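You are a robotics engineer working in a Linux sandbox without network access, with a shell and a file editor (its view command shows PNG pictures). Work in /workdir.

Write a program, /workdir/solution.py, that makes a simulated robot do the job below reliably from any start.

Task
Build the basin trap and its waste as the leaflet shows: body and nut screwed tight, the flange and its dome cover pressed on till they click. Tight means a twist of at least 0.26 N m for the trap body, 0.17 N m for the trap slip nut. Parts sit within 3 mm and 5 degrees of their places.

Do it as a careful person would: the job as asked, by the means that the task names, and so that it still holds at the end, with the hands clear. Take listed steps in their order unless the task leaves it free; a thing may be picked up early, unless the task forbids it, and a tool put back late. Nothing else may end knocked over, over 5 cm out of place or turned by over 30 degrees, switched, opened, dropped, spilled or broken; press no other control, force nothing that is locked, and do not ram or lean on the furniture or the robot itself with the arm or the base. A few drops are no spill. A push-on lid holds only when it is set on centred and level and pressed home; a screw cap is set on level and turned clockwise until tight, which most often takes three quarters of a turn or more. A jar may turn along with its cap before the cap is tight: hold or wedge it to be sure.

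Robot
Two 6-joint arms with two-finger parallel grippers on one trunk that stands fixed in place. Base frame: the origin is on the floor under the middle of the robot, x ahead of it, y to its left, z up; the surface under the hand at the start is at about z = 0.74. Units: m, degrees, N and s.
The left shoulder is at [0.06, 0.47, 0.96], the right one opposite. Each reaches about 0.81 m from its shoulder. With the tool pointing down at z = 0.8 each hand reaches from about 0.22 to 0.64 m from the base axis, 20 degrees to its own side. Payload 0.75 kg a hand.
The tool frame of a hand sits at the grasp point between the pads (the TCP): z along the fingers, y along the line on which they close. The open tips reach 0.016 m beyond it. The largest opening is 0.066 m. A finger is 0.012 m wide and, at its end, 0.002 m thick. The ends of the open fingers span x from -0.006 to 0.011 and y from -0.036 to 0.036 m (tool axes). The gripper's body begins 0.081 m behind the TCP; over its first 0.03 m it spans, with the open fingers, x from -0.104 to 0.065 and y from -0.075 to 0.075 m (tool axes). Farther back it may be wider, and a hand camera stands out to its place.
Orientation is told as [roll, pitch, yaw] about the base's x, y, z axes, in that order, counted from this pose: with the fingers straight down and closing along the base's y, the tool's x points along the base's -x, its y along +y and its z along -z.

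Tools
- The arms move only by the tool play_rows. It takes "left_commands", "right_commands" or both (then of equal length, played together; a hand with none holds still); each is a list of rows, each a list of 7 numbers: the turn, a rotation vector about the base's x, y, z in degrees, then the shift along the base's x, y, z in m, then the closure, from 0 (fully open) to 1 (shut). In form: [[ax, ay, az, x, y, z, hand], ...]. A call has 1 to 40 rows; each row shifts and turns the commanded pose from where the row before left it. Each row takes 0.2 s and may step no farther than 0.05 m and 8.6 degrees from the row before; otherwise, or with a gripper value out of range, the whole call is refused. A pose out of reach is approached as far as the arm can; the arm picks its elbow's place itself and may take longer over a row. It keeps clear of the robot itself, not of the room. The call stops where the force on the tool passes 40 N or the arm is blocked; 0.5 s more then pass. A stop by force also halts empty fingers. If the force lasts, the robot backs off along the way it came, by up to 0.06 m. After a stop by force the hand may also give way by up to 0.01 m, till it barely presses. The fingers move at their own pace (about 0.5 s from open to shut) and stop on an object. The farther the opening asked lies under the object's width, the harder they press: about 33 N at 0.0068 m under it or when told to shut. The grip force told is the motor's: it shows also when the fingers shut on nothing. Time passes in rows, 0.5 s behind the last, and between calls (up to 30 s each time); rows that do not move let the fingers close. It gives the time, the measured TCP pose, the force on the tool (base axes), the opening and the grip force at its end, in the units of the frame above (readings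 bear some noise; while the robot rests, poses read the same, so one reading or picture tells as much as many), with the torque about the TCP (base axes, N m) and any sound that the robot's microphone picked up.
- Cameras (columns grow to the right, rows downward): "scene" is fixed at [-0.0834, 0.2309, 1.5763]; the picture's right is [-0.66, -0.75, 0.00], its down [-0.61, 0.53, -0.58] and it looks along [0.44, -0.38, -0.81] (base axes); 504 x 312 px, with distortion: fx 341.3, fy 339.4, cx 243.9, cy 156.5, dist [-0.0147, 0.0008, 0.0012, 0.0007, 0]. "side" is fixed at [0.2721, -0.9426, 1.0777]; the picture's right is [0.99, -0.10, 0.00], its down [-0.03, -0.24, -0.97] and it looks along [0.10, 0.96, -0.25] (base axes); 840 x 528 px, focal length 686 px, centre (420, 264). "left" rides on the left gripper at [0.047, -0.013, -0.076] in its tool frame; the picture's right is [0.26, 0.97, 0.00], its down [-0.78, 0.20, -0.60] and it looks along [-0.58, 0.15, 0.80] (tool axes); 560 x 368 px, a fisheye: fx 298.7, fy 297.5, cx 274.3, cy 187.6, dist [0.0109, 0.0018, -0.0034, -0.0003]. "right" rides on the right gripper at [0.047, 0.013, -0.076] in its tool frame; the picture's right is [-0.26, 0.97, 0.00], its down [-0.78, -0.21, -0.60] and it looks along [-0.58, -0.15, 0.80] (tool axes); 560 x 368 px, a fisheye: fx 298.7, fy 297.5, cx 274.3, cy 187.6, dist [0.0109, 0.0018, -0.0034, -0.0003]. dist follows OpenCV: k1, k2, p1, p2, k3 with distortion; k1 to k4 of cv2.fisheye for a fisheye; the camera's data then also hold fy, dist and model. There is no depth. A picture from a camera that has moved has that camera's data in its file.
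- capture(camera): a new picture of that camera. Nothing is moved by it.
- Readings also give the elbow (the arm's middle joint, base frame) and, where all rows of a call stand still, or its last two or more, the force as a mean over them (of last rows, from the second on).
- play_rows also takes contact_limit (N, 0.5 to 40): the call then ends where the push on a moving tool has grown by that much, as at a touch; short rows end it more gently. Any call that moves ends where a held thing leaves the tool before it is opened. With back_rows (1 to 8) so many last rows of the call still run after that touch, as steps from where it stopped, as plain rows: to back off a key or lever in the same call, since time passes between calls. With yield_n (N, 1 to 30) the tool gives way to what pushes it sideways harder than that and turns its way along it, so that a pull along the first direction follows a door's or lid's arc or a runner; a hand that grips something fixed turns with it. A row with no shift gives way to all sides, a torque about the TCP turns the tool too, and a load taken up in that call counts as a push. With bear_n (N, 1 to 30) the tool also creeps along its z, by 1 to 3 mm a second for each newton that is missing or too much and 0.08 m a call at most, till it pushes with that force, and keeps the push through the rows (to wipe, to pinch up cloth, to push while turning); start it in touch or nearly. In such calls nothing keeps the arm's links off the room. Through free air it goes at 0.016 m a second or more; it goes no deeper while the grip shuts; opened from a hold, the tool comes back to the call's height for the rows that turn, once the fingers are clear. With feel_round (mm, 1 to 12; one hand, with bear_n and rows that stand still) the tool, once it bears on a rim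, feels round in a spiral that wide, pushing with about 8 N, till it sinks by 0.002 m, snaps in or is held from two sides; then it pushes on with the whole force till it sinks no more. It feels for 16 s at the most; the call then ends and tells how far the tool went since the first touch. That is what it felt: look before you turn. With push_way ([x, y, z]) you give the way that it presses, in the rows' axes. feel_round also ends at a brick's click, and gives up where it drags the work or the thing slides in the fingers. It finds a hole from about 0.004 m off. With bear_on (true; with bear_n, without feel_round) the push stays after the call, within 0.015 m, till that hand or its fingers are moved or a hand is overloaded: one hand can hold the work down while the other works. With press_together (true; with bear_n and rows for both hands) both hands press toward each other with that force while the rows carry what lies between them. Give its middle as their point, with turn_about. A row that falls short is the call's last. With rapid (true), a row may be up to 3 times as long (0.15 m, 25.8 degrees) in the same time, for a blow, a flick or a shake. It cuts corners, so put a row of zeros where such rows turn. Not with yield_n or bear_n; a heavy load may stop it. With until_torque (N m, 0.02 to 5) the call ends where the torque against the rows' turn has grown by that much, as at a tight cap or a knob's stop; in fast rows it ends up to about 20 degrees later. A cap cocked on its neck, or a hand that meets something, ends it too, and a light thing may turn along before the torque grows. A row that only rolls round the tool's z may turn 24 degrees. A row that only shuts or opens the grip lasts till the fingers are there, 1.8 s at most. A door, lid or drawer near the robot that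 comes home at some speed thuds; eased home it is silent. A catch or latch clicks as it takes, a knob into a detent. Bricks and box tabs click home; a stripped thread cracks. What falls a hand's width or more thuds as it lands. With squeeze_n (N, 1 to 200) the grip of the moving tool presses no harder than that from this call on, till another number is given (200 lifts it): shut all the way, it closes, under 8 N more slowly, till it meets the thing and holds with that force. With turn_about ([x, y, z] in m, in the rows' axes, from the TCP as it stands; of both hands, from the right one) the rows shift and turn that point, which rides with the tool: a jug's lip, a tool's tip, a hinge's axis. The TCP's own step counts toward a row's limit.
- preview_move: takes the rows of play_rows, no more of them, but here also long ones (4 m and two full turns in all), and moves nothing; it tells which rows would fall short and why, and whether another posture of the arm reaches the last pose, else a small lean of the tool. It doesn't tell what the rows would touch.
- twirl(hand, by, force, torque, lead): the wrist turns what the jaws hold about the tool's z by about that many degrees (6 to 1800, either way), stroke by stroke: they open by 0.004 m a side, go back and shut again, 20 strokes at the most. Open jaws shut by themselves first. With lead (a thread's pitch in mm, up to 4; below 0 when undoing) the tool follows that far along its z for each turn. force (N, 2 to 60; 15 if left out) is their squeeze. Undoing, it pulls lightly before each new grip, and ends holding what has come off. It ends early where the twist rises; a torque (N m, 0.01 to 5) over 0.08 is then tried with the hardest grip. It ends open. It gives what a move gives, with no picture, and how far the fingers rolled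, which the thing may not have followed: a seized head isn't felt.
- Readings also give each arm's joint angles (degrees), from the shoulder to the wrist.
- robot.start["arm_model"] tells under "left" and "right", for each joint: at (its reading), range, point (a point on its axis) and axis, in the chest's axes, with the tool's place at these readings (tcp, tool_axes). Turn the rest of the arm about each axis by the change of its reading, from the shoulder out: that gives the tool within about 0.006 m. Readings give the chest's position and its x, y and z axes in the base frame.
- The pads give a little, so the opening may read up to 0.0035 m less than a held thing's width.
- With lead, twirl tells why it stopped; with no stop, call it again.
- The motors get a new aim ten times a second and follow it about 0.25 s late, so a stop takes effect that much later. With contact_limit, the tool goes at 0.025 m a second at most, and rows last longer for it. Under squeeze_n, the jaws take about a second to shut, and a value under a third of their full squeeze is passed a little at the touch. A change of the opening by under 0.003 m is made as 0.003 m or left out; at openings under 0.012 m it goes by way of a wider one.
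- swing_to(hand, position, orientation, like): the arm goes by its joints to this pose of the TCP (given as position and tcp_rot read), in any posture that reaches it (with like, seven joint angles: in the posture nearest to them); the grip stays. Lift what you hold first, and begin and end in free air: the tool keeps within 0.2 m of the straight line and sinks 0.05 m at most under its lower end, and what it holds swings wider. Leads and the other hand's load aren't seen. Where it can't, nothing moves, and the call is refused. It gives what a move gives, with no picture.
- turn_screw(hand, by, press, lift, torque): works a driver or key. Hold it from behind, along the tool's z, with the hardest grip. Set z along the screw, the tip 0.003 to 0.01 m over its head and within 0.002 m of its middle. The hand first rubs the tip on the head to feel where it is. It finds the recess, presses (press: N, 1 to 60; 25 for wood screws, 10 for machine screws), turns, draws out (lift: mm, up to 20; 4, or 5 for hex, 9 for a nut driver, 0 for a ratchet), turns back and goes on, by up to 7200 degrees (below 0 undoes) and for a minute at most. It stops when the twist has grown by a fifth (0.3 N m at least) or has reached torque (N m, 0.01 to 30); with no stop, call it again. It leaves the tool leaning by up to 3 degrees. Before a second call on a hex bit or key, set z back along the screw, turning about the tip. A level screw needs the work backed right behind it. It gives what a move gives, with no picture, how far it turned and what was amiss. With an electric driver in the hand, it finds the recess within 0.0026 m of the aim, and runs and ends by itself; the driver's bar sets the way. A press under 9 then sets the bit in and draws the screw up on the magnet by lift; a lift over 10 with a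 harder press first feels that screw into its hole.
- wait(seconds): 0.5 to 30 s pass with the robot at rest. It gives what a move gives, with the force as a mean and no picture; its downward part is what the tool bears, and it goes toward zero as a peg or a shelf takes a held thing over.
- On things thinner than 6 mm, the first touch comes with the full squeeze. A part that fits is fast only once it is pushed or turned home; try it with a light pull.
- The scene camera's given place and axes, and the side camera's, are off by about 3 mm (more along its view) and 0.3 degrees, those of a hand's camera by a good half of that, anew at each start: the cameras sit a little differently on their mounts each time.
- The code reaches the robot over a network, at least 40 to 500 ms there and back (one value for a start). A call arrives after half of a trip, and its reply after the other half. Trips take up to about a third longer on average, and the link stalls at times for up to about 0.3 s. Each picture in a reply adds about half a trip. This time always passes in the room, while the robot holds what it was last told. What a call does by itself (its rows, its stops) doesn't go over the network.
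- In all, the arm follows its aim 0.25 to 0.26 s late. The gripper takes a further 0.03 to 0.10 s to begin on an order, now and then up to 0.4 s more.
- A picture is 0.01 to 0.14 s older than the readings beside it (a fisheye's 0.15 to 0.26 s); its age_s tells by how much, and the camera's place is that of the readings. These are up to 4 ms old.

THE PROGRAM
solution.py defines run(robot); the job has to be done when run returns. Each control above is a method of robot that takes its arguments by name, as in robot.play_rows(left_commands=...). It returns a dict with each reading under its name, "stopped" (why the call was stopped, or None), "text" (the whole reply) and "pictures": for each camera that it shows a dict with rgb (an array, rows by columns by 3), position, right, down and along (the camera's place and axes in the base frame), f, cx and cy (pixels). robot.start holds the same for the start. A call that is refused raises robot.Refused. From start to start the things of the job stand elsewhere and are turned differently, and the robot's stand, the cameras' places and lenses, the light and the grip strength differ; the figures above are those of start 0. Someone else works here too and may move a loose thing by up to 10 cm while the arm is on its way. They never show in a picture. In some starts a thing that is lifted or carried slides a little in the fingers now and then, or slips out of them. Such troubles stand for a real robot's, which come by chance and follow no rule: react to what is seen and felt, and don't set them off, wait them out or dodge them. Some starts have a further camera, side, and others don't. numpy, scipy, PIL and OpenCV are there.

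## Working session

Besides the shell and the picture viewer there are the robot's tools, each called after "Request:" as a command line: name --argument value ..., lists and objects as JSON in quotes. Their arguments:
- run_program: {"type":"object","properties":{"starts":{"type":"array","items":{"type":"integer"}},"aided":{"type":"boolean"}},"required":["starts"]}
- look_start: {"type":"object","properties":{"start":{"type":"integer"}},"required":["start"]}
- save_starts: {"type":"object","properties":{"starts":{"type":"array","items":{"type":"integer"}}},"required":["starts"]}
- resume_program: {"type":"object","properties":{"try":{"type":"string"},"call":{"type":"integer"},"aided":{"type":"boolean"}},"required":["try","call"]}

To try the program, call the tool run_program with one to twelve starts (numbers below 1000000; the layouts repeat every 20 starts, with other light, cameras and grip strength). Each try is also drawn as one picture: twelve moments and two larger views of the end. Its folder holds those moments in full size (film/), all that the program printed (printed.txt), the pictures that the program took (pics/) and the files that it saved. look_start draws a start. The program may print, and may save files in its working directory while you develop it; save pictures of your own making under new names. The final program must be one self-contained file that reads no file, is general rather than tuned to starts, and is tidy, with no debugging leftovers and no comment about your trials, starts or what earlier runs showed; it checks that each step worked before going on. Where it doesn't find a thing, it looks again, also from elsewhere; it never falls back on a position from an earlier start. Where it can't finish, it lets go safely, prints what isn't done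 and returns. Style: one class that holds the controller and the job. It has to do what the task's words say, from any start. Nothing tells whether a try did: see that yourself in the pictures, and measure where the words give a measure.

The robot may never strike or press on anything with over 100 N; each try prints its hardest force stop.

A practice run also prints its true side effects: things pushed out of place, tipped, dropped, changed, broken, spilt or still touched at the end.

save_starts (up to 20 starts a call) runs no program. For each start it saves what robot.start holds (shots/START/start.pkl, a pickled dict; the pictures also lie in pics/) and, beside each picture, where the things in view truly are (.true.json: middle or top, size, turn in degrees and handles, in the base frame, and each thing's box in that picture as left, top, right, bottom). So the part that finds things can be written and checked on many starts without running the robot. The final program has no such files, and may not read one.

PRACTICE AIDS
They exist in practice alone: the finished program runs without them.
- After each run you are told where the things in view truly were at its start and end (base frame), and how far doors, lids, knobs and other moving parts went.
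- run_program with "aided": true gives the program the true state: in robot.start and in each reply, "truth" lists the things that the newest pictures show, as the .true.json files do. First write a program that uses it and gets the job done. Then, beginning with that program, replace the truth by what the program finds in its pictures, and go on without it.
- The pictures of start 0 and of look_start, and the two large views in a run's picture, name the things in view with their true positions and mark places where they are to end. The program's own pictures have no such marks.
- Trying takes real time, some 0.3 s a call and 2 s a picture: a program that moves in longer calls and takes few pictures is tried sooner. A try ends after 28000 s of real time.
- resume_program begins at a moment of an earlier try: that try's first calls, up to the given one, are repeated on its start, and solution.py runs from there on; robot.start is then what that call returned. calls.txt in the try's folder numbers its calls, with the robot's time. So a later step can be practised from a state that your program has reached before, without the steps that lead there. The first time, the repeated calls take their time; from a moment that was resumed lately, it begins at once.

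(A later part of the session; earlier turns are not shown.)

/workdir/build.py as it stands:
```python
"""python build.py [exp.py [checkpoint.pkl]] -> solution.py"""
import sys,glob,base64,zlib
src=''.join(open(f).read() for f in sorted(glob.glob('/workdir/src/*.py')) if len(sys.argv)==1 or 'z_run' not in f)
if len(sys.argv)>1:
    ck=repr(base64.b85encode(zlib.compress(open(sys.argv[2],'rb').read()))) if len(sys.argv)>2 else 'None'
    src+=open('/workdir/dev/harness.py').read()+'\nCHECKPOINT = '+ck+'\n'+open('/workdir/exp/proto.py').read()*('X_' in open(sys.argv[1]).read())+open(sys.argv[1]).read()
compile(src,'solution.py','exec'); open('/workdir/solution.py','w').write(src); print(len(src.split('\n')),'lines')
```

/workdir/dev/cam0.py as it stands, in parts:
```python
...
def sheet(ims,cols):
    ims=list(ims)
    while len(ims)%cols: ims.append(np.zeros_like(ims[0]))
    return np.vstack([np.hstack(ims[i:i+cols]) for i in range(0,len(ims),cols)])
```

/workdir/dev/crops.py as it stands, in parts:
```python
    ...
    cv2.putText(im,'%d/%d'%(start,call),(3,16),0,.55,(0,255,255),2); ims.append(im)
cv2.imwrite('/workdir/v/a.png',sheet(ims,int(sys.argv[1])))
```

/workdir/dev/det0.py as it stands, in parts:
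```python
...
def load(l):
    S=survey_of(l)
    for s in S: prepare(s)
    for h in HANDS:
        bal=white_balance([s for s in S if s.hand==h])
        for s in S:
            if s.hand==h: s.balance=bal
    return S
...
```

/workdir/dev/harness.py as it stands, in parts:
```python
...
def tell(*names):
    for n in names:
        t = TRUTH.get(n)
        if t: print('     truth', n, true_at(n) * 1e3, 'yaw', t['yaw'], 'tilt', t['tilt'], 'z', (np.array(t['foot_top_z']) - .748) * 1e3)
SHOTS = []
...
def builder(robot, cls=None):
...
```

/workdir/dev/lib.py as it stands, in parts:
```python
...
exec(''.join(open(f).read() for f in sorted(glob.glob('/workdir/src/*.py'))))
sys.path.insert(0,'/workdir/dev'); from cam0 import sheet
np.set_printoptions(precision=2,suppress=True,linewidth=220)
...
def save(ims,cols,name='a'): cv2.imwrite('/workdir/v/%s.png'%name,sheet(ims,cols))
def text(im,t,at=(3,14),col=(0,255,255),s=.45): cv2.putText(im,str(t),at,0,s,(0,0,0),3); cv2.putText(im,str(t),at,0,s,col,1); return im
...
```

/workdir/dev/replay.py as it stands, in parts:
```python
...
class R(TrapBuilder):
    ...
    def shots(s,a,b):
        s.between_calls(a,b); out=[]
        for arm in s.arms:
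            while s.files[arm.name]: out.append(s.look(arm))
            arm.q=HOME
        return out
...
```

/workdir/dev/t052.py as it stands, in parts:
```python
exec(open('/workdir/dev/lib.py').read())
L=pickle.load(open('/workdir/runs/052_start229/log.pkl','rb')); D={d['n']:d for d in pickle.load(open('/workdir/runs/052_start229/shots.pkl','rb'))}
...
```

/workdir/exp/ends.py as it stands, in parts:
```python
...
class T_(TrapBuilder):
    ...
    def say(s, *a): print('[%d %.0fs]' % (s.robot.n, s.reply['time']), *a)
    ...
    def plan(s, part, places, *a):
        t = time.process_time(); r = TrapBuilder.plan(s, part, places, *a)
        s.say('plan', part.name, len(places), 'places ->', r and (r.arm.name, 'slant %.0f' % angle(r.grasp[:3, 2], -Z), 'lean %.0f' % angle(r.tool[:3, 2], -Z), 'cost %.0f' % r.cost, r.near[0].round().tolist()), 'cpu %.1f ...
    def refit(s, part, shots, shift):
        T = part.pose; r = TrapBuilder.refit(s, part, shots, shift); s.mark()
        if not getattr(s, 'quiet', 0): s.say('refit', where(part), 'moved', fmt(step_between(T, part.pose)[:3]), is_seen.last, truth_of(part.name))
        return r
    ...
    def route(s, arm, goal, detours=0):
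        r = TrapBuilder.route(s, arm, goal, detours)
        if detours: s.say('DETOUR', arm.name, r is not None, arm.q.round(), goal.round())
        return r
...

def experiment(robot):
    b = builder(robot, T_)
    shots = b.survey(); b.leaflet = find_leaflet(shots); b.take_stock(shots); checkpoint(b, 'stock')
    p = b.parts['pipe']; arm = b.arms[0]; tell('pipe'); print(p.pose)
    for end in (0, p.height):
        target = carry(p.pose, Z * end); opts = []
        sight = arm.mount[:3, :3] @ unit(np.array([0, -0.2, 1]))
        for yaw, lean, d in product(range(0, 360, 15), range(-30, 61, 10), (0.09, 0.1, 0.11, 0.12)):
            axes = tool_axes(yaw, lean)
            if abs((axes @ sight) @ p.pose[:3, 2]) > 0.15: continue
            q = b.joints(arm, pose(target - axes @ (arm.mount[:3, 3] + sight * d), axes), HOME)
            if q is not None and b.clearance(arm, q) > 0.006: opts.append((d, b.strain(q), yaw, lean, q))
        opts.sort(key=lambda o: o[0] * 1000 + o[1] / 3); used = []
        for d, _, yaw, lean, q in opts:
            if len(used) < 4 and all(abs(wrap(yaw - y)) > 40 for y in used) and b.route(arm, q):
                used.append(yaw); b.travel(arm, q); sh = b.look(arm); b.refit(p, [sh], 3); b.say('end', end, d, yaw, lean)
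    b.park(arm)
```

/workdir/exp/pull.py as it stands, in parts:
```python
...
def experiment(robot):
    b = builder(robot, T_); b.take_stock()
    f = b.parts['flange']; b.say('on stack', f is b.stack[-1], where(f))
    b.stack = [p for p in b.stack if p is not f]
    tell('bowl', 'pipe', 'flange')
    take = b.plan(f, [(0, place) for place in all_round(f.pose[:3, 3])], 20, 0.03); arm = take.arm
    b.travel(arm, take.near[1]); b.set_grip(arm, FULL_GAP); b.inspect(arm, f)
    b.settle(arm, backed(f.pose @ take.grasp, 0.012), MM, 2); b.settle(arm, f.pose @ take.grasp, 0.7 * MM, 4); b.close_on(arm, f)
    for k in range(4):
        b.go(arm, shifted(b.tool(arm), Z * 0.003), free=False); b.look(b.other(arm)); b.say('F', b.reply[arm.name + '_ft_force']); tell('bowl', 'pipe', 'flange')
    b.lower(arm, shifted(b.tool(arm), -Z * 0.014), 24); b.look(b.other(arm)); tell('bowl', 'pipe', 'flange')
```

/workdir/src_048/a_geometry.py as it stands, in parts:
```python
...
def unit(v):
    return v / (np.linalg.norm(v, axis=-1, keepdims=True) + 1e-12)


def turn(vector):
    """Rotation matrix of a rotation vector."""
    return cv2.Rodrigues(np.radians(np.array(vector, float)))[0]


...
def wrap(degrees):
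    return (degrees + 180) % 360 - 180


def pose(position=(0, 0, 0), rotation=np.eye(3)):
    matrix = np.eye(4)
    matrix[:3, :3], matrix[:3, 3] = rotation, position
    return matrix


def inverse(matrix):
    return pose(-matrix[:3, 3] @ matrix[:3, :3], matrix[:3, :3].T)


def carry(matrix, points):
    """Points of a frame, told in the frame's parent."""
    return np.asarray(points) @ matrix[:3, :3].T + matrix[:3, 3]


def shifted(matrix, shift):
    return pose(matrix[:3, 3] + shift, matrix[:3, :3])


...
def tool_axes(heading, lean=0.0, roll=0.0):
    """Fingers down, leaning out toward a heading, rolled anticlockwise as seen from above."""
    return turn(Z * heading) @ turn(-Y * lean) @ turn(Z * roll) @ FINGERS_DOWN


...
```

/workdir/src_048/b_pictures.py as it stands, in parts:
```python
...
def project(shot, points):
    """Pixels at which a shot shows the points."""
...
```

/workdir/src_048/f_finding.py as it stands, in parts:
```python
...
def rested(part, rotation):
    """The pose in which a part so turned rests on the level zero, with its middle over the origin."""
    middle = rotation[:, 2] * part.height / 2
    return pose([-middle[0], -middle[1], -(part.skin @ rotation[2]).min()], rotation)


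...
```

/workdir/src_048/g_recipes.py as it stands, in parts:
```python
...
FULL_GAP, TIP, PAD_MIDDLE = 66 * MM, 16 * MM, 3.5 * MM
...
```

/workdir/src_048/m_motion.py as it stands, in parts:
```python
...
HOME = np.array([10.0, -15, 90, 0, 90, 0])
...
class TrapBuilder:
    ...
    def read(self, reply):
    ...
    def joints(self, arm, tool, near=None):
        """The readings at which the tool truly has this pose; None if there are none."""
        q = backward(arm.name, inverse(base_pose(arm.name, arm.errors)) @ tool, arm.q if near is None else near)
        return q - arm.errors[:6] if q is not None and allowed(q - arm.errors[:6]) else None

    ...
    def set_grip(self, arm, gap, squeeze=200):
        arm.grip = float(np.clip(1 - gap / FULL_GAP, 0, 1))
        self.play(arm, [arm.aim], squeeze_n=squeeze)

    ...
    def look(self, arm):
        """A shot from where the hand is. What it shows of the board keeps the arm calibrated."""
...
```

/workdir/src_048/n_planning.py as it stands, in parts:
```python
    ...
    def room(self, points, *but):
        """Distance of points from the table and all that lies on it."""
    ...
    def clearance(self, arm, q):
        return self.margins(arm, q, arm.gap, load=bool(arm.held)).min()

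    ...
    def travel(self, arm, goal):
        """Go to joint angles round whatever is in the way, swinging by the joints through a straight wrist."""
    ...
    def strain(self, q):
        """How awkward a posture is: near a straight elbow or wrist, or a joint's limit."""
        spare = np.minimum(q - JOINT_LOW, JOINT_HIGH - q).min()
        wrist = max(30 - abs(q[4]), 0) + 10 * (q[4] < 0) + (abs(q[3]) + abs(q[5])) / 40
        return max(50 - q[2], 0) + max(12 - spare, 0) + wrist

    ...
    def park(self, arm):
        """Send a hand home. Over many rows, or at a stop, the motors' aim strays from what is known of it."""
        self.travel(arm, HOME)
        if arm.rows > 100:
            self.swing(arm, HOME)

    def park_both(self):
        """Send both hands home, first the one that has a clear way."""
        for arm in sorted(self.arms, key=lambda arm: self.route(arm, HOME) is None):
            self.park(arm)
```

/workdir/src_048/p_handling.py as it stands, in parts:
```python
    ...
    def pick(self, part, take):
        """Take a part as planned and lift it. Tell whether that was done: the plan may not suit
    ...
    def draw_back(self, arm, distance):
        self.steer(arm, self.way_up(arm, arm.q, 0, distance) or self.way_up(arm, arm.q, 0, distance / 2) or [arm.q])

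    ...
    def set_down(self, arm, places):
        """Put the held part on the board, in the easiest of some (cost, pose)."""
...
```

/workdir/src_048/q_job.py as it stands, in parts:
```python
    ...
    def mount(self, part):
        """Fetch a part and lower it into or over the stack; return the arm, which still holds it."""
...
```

```bash
cd /workdir && cat dev/lib.py; cat > dev/ends1.py <<'EOF'
exec(open('/workdir/dev/lib.py').read())
import pickle
S=pickle.load(open('/workdir/runs/054_start9/shots.pkl','rb'))
ims=[]
for s in S[-5:]:
    im=cv2.imdecode(s['image'],1); sh=SimpleNamespace(**s); P=s['drawn']['pipe']
    for h in (0,0.105):
        c=project(sh,carry(P,Z*h))
        if 30<c[0]<530 and 30<c[1]<340:
            crop=cv2.getRectSubPix(im,(130,130),tuple(map(float,c))); crop=cv2.resize(crop,(650,650),interpolation=cv2.INTER_CUBIC)[::-1,::-1,::-1].copy()
            cv2.putText(crop,'%d h=%d'%(s['n'],h*1000),(3,20),0,.7,(0,255,255),2); ims.append(crop)
sys.path.insert(0,'/workdir/dev'); from cam0 import sheet
cv2.imwrite('/workdir/v/a.png',sheet(ims,3))
EOF
python dev/ends1.py
```

```text
"""exec-able: loads src + helpers for offline work"""
import glob,sys,pickle,time
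exec(''.join(open(f).read() for f in sorted(glob.glob('/workdir/src/*.py'))))
sys.path.insert(0,'/workdir/dev'); from cam0 import sheet
np.set_printoptions(precision=2,suppress=True,linewidth=220)
def rundir(n,s=None): return sorted(glob.glob('/workdir/runs/%03d_start%s'%(n,'*' if s is None else s)))[0]
def load_shots(n,s=None,a=-1,b=1e9):
    out=[]
    for d in pickle.load(open(rundir(n,s)+'/shots.pkl','rb')):
        if not a<=d.get('n',0)<=b: continue
        sh=SimpleNamespace(**d)
        if sh.image.ndim<3: sh.image=cv2.GaussianBlur(cv2.imdecode(sh.image,1).astype(np.float32),(0,0),.7)
        sh.image=sh.image.astype(np.float32); out.append(sh)
    return out
def bgr(shot): return np.ascontiguousarray(np.clip(shot.image[...,::-1],0,255).astype(np.uint8))
def save(ims,cols,name='a'): cv2.imwrite('/workdir/v/%s.png'%name,sheet(ims,cols))
def text(im,t,at=(3,14),col=(0,255,255),s=.45): cv2.putText(im,str(t),at,0,s,(0,0,0),3); cv2.putText(im,str(t),at,0,s,col,1); return im
def overlay(s,parts,centre=None,w=160,size=400,col=(0,0,255),gamma=1,others=()):
    c=project(s,centre if centre is not None else carry(parts[0].pose,Z*SHAPES[parts[0].name][0].tubes[:,3].max()/2)); k=size/w
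    im=cv2.resize(cv2.getRectSubPix(bgr(s),(w,w),tuple(map(float,np.clip(c,-500,1000)))),(size,size),interpolation=cv2.INTER_CUBIC); eye=s.camera[:3,3]
    im=(255*(im/255.)**gamma).astype(np.uint8)
    for p in parts:
        pts,_=edges_of(p,eye,4*np.linalg.norm(eye-p.pose[:3,3])/300); pts=pts[~hidden(pts,eye,[*parts,*others])]
        for u in (project(s,pts)-c)*k+(size-1)/2:
            if abs(u).max()<2000: cv2.circle(im,(int(u[0]*8),int(u[1]*8)),7,col if p.name!='washer' else (255,255,0),-1,cv2.LINE_AA,3)
    return im[::-1,::-1].copy()
def P(name,T): return new_part(name,T)
def truth_pose(truth,n):
    b=truth['board']; B=inverse(pose([*b['centre'][:2],.748],turn(Z*(b['yaw']+90)))); t=truth[n]
    c=carry(B,t['centre']); R=turn(Z*(t['yaw']-b['yaw']-90))
    return pose(c-R@[0.013*(n=='body'),0,t['size'][2]/2],R)
def survey_of(l): return load_shots(28+(l>=10),20+l)
def state_of(l): return pickle.load(open(rundir(28+(l>=10),20+l)+'/ck_cal.pkl','rb'))
def centre_of(truth,n):
    b=truth['board']; return carry(inverse(pose([*b['centre'][:2],.748],turn(Z*(b['yaw']+90)))),truth[n]['centre'])
def builder_of(path):
    n,state,truth=pickle.load(open(path,'rb')); b=TrapBuilder.__new__(TrapBuilder); vars(b).update(offered=None, lifter=None, tightness={}); vars(b).update(state); vars(b).setdefault('known',dict(b.parts)); b.truth=truth; [vars(p).setdefault('how',RECIPES.get(p.name)) for p in b.parts.values()]; [vars(a).setdefault('rows',0) for a in b.arms]; return b
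```

View /workdir/v/a.png

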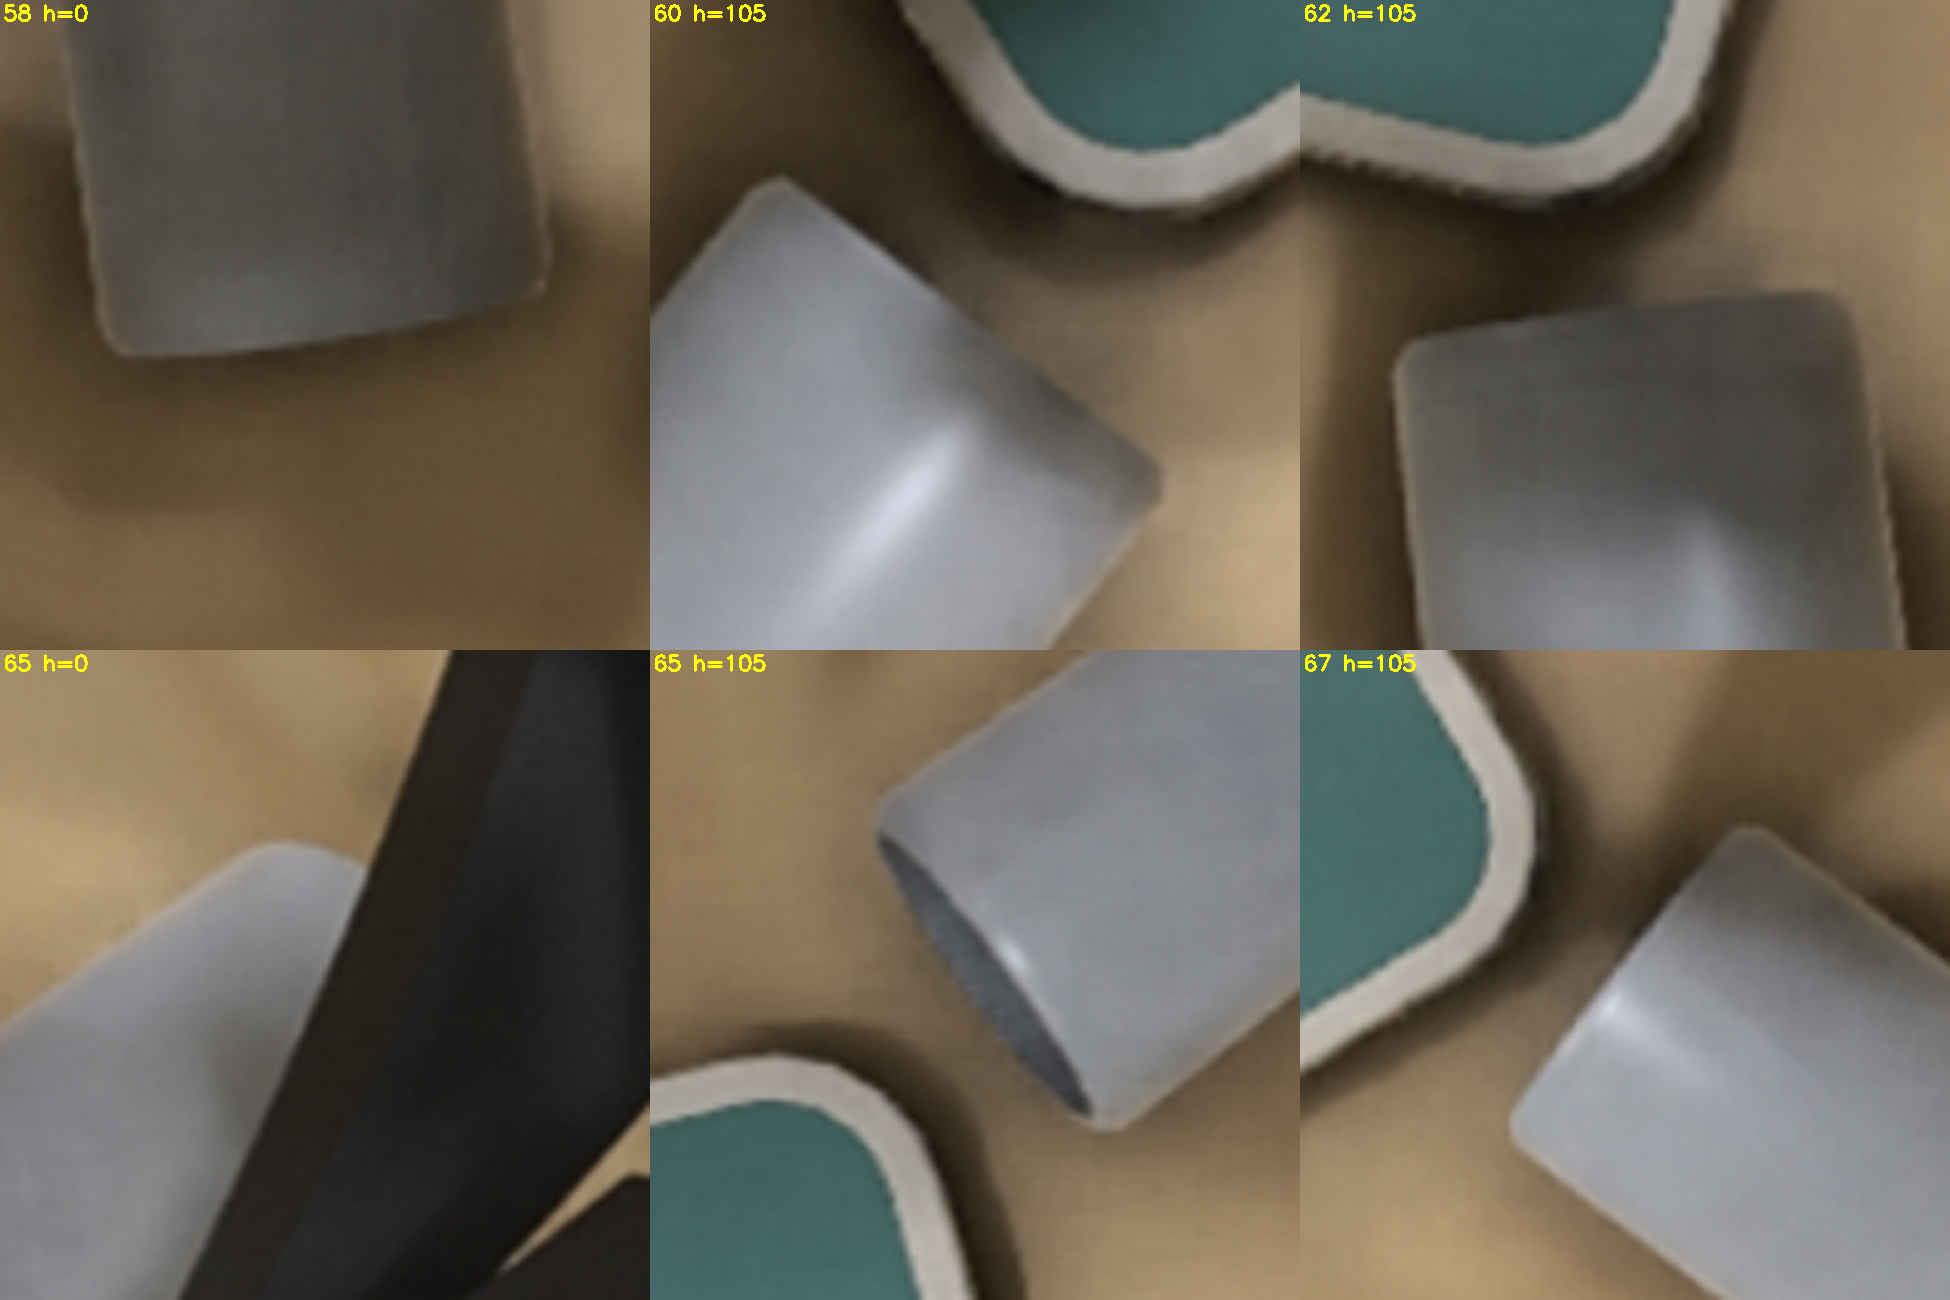

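```bash
cd /workdir && cat > dev/ends2.py <<'EOF'
exec(open('/workdir/dev/lib.py').read())
S=pickle.load(open('/workdir/runs/054_start9/shots.pkl','rb'))
ims=[]
for s in S[-5:]:
    im=cv2.imdecode(s['image'],1); sh=SimpleNamespace(**s); P=s['drawn']['pipe']
    h=0 if s['n']==58 else .105; sg=1 if h else -1
    toward=carry(inverse(P),sh.camera[:3,3])*[1,1,0]; share=.016/np.linalg.norm(toward)
    for side in (-1,1):
        spoke=share*unit(toward)+side*np.sqrt(1-share**2)*np.cross(Z,unit(toward))
        r,z=np.meshgrid(np.linspace(.010,.020,400),np.linspace(.003,-.007,400))
        pts=r[...,None]*spoke+(h+sg*z)[...,None]*Z
        crop=cv2.remap(im,project(sh,carry(P,pts)).astype(np.float32),None,cv2.INTER_CUBIC).astype(np.float32)
        lo,hi=np.percentile(crop,[1,99]); crop=np.clip((crop-lo)/(hi-lo)*255,0,255).astype(np.uint8)[...,::-1].copy()
        for k in range(11): crop[:6,min(k*40,399)]=255; crop[min(k*40,399),:6]=255
        text(crop,'%d h=%d eye z %.0f'%(s['n'],h*1000,sg*(carry(inverse(P),sh.camera[:3,3])[2]-h)*1000),(10,24),s=.6); ims.append(crop)
save(ims[::2]+ims[1::2],5)
EOF
python dev/ends2.py
```

```text
(no output)
```

View /workdir/v/a.png

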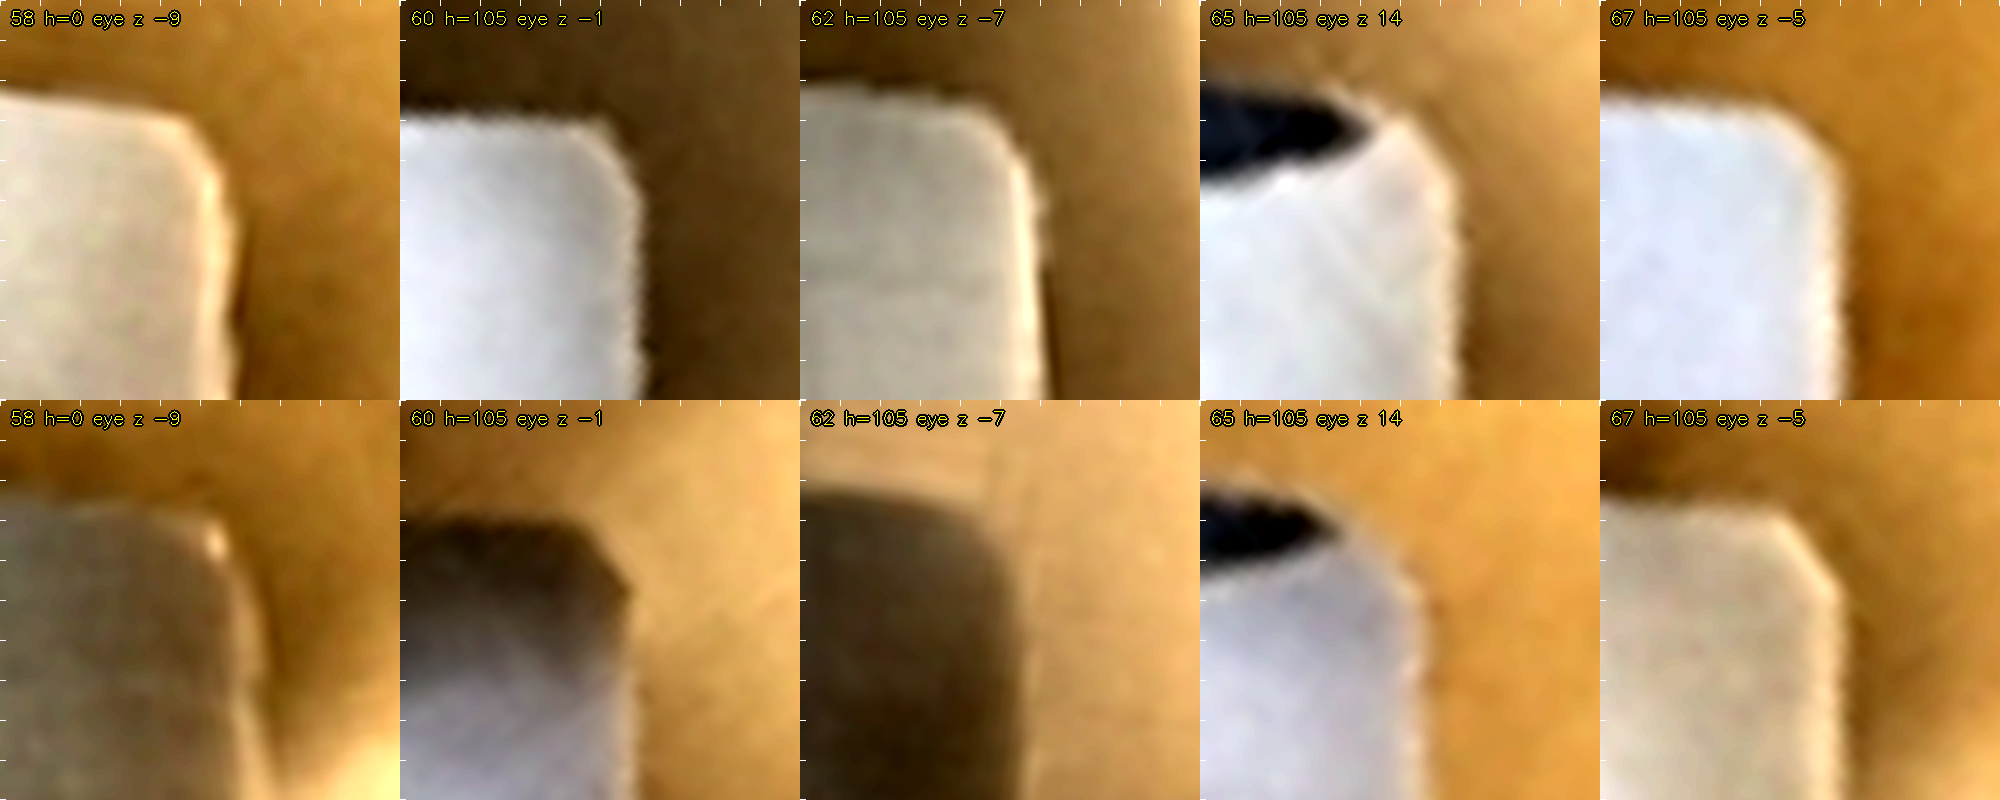

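```bash
cd /workdir && python - <<'EOF'
s=open('exp/job.py').read()
s=s[:s.index('def experiment')]+'''
def experiment(robot):
    b = builder(robot, T_)
    p = b.parts['pipe']; b.site = np.array([0.1, -0.3, 0])
    places = [(0, shifted(rested(p, turn(Z * yaw) @ p.pose[:3, :3]), [x, y, 0])) for yaw in range(0, 360, 20) for x, y in ((-0.07, 0.04), (0.045, 0.09), (0.05, 0.1))]
    places = [(c, pl) for c, pl in places if b.room(carry(shifted(pl, Z * 0.01), p.skin), p).min() > 0.006]; print(len(places))
    take = b.plan(p, places, 120, 0.02); b.pick(p, take); b.set_down(take.arm, places); b.park_both(); tell('pipe'); print(p.pose)
    for arm in b.arms:
      for end in (0, p.height):
        target = carry(p.pose, Z * end); opts = []
        sight = arm.mount[:3, :3] @ unit(np.array([0, -0.2, 1]))
        for yaw, lean, d in product(range(0, 360, 15), range(-30, 61, 10), (0.085, 0.09, 0.1, 0.11, 0.12)):
            axes = tool_axes(yaw, lean)
            if abs((axes @ sight) @ p.pose[:3, 2]) > 0.1: continue
            q = b.joints(arm, pose(target - axes @ (arm.mount[:3, 3] + sight * d), axes), HOME)
            if q is not None and b.clearance(arm, q) > 0.006: opts.append((d, b.strain(q), yaw, lean, q))
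        opts.sort(key=lambda o: o[0] * 1000 + o[1] / 3); used = []
        for d, _, yaw, lean, q in opts:
            if len(used) < 4 and all(abs(wrap(yaw - y)) > 25 for y in used) and b.route(arm, q):
                used.append(yaw); b.travel(arm, q); sh = b.look(arm); b.refit(p, [sh], 3); SHOTS[-1]['end'] = end
      b.park(arm)
'''
open('exp/ends.py','w').write(s)
EOF
python build.py exp/ends.py runs/054_start9/ck_stock.pkl
```

```text
2388 lines
```

Request:
resume_program --try "054_start9" --call 56 --aided true

```text
start 9: the program ran to its end; ended at 179 s after 17 calls; force stops 0; side effects: none; picture: runs/055_start9/film.png
truly, at the start (base frame, m): trap bowl middle [0.414, -0.083, 0.773], turned 151.0 degrees; large trap seal middle [0.347, 0.092, 0.757], turned -87.0 degrees; trap inlet pipe middle [0.63, 0.261, 0.755], turned 114.0 degrees; trap cone washer middle [0.406, 0.191, 0.758], turned -87.0 degrees; trap slip ring middle [0.327, 0.186, 0.756], turned -87.0 degrees; hair catcher basket middle [0.54, 0.047, 0.767], turned -60.0 degrees; trap body middle [0.502, -0.187, 0.776], turned 15.0 degrees; trap slip nut middle [0.308, -0.268, 0.76], turned -61.0 degrees; basin waste flange middle [0.56, -0.271, 0.771], turned 14.0 degrees; waste dome cover middle [0.439, -0.302, 0.755], turned -2.0 degrees; teal work board middle [0.429, -0.033, 0.753], turned -87.0 degrees
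truly, at the end (base frame, m): trap bowl middle [0.414, -0.083, 0.773], turned 151.0 degrees; large trap seal middle [0.347, 0.092, 0.757], turned -87.0 degrees; trap inlet pipe middle [0.631, 0.262, 0.756], turned 116.0 degrees; trap cone washer middle [0.406, 0.191, 0.758], turned -87.0 degrees; trap slip ring middle [0.327, 0.186, 0.756], turned -87.0 degrees; hair catcher basket middle [0.54, 0.047, 0.767], turned -60.0 degrees; trap body middle [0.502, -0.187, 0.776], turned 15.0 degrees; trap slip nut middle [0.308, -0.268, 0.76], turned -61.0 degrees; basin waste flange middle [0.56, -0.271, 0.771], turned 14.0 degrees; waste dome cover middle [0.439, -0.302, 0.755], turned -2.0 degrees; teal work board middle [0.429, -0.033, 0.753], turned -87.0 degrees; basin trap leaflet middle [0.758, -0.069, 0.873], turned -90.0 degrees
^^^^^^^^^^^^^^^^^^^^^^^^^^
  File "solution.py", line 1054, in steer
    self.play(arm, [*aims, aims[-1], aims[-1], rests[-1]])
    ~~~~~~~~~^^^^^^^^^^^^^^^^^^^^^^^^^^^^^^^^^^^^^^^^^^^^^
  File "solution.py", line 1037, in play
    raise Setback("the arm was stopped: " + str(self.reply["stopped"] or "out of reach"))
<run_path>.Setback: the arm was stopped: stopped in row 5 (left hand): the held thing left the tool; the commanded pose is now the measured one

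                                                                                                                                                                                                                                                                                                                                                                                                                                                                                                                                                                                                                                                                                                                                                                                                                                                                                                                                                                                                                                                                                                                                                                                                                                                                                                                                                                                                                                                                                                                                                                                                                                                                                                                                                                                                                                                                                                                                                                            
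pped in row 5 (left hand): the held thing left the tool; the commanded pose is now the measured one

cpu 0.9 MB 138 calls 18 pictures 2
```

```bash
cd /workdir && head -c 1800 runs/055_start9/printed.txt
```

```text
38
[56 147s] plan pipe 38 places -> ('left', 'slant 70', 'lean 20', 'cost 2', [28.0, 52.0, 67.0, -21.0, 52.0, 68.0]) cpu 0.5
[59 153s] refit pipe at [265.4, 302.2, 7.7] tilt 90.2 moved [-0.0, -0.6, -1.0] (0.207, True)  | true mid [216.0, 283.0, 7.0] tilt 90 z [-12.0, 27.0]
[64 162s] refit pipe at [265.6, 302.1, 7.5] tilt 89.7 moved [0.2, -0.0, -0.2] (0.214, True)  | true mid [216.0, 283.0, 7.0] tilt 90 z [-12.0, 27.0]
[70 174s]   settled [0.3, 0.3, -2.9] in 5
[72 177s] closed gap 30.0
Traceback (most recent call last):
  File "solution.py", line 2126, in run
    try: experiment(robot)
         ~~~~~~~~~~^^^^^^^
  File "solution.py", line 2373, in experiment
    take = b.plan(p, places, 120, 0.02); b.pick(p, take); b.set_down(take.arm, places); b.park_both(); tell('pipe'); print(p.pose)
                                         ~~~~~~^^^^^^^^^
  File "solution.py", line 1571, in pick
    self.steer(arm, lift)
    ~~~~~~~~~~^^^^^^^^^^^
  File "solution.py", line 2322, in steer
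    s.pushed = -push[2]; TrapBuilder.steer(s, arm, path, free, push)
                         ~~~~~~~~~~~~~~~~~^^^^^^^^^^^^^^^^^^^^^^^^^^
  File "solution.py", line 1054, in steer
    self.play(arm, [*aims, aims[-1], aims[-1], rests[-1]])
    ~~~~~~~~~^^^^^^^^^^^^^^^^^^^^^^^^^^^^^^^^^^^^^^^^^^^^^
  File "solution.py", line 1037, in play
    raise Setback("the arm was stopped: " + str(self.reply["stopped"] or "out of reach"))
<run_path>.Setback: the arm was stopped: stopped in row 5 (left hand): the held thing left the tool; the commanded pose is now the measured one

                                                                                                                                                                                                                                             
```

```bash
cd /workdir && python - <<'EOF'
s=open('exp/ends.py').read()
s=s.replace('''    take = b.plan(p, places, 120, 0.02); b.pick(p, take); b.set_down(take.arm, places); b.park_both(); tell('pipe'); print(p.pose)
''','''    for k in range(4):
        take = b.plan(p, places, 120, 0.02)
        try: b.pick(p, take); b.set_down(take.arm, places); break
        except Setback as e:
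            b.say(e); take.arm.held = None; p.pose = P0; b.set_grip(take.arm, FULL_GAP); b.draw_back(take.arm, 0.04)
    b.park_both(); tell('pipe'); print(p.pose)
''').replace("b.site = np.array","P0 = p.pose; b.site = np.array")
open('exp/ends.py','w').write(s)
EOF
python build.py exp/ends.py runs/054_start9/ck_stock.pkl
```

```text
2393 lines
```

Request:
resume_program --try "054_start9" --call 56 --aided true

```text
start 9: the program ran to its end; ended at 296 s after 52 calls; force stops 0; side effects: none; picture: runs/056_start9/film.png
truly, at the start (base frame, m): trap bowl middle [0.414, -0.083, 0.773], turned 151.0 degrees; large trap seal middle [0.347, 0.092, 0.757], turned -87.0 degrees; trap inlet pipe middle [0.63, 0.261, 0.755], turned 114.0 degrees; trap cone washer middle [0.406, 0.191, 0.758], turned -87.0 degrees; trap slip ring middle [0.327, 0.186, 0.756], turned -87.0 degrees; hair catcher basket middle [0.54, 0.047, 0.767], turned -60.0 degrees; trap body middle [0.502, -0.187, 0.776], turned 15.0 degrees; trap slip nut middle [0.308, -0.268, 0.76], turned -61.0 degrees; basin waste flange middle [0.56, -0.271, 0.771], turned 14.0 degrees; waste dome cover middle [0.439, -0.302, 0.755], turned -2.0 degrees; teal work board middle [0.429, -0.033, 0.753], turned -87.0 degrees
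truly, at the end (base frame, m): trap bowl middle [0.414, -0.083, 0.773], turned 151.0 degrees; large trap seal middle [0.347, 0.092, 0.757], turned -87.0 degrees; trap inlet pipe middle [0.472, 0.056, 0.764], turned 34.0 degrees; trap cone washer middle [0.406, 0.191, 0.758], turned -87.0 degrees; trap slip ring middle [0.327, 0.186, 0.756], turned -87.0 degrees; hair catcher basket middle [0.54, 0.047, 0.767], turned -60.0 degrees; trap body middle [0.502, -0.187, 0.776], turned 15.0 degrees; trap slip nut middle [0.308, -0.268, 0.76], turned -61.0 degrees; basin waste flange middle [0.56, -0.271, 0.771], turned 14.0 degrees; waste dome cover middle [0.439, -0.302, 0.755], turned -2.0 degrees
38
[56 147s] plan pipe 38 places -> ('left', 'slant 70', 'lean 20', 'cost 2', [28.0, 52.0, 67.0, -21.0, 52.0, 68.0]) cpu 0.5
[59 153s] refit pipe at [265.4, 302.1, 8.1] tilt 90.1 moved [-0.1, -0.7, -0.6] (0.198, True)  | true mid [216.0, 283.0, 7.0] tilt 90 z [-12.0, 27.0]
[63 161s] refit pipe at [265.6, 302.1, 7.8] tilt 89.7 moved [0.2, 0.1, -0.4] (0.204, True)  | true mid [216.0, 283.0, 7.0] tilt 90 z [-12.0, 27.0]
[67 168s]   settled [-0.1, 0.4, -0.9] in 3
[69 172s] closed gap 30.0
[71 173s] hold pipe change [-0.6, -0.4, -0.0] [ 0.6 -0.1  0. ] agree 0.15 gap 30.0
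[72 178s] brought to [72.0, 45.0, 16.7] q [ 43.  38.  88.   6.  35. -14.]
[73 178s] hold pipe change [0.4, 0.0, -0.4] [-0.   0.2 -0. ] agree 0.21 gap 30.0
[78 189s]   lowered: left [1.5, -0.6, 2.3] in 3 push 3.0 F [-1.3, 1.2, 2.1]
[83 195s] refit pipe at [74.8, 42.5, 16.4] tilt 90.0 moved [0.6, -1.2, -2.3] (0.23, True)  | true mid [48.0, 87.0, 16.0] tilt 90 z [-4.0, 36.0]
     truth pipe [47.6  86.63 16.  ] yaw 34.0 tilt 90 z [-4. 36.]
[[-0.86 -0.01 -0.51  0.07]
 [-0.51 -0.    0.86  0.04]
 [-0.01  1.    0.    0.02]
 [ 0.    0.    0.    1.  ]]
[87 211s] refit pipe at [74.8, 42.7, 16.4] tilt 89.8 moved [-0.0, 0.1, -0.1] (0.242, True)  | true mid [48.0, 87.0, 16.0] tilt 90 z [-4.0, 36.0]
[90 223s] refit pipe at [74.8, 43.2, 16.3] tilt 89.9 moved [-0.0, 0.5, -0.0] (0.291, True)  | true mid [48.0, 87.0, 16.0] tilt 90 z [-4.0, 36.0]
[92 227s] refit pipe at [75.0, 42.9, 17.1] tilt 90.1 moved [0.2, -0.3, 0.7] (0.208, True)  | true mid [48.0, 87.0, 16.0] tilt 90 z [-4.0, 36.0]
[95 243s] refit pipe at [74.5, 42.9, 16.4] tilt 90.4 moved [-0.5, 0.0, -0.7] (0.311, True)  | true mid [48.0, 87.0, 16.0] tilt 90 z [-4.0, 36.0]
[99 263s] refit pipe at [75.0, 42.5, 17.0] tilt 90.3 moved [0.4, -0.4, 0.6] (0.241, True)  | true mid [48.0, 87.0, 16.0] tilt 90 z [-4.0, 36.0]
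[101 267s] refit pipe at [74.9, 42.7, 16.1] tilt 89.6 moved [-0.1, 0.2, -0.9] (0.319, True)  | true mid [48.0, 87.0, 16.0] tilt 90 z [-4.0, 36.0]
[105 281s] refit pipe at [75.1, 40.9, 15.3] tilt 89.8 moved [0.2, -1.8, -0.8] (0.259, True)  | true mid [48.0, 87.0, 16.0] tilt 90 z [-4.0, 36.0]
[107 287s] refit pipe at [75.8, 41.6, 15.6] tilt 89.8 moved [0.7, 0.7, 0.3] (0.167, True)  | true mid [48.0, 87.0, 16.0] tilt 90 z [-4.0, 36.0]
cpu 5.2 MB 221 calls 53 pictures 13
```

```bash
cd /workdir && sed -i 's#054_start9#056_start9#; s#for s in S\[-5:\]:#for s in [s for s in S if "end" in s]:#; s#h=0 if s\[.n.\]==58 else .105#h=s["end"]#; s#save(ims\[::2\]+ims\[1::2\],5)#save([cv2.resize(i,(260,260),interpolation=cv2.INTER_AREA) for i in ims[::2]+ims[1::2]],len(ims)//2)#' dev/ends2.py && python dev/ends2.py
```

```text
(no output)
```

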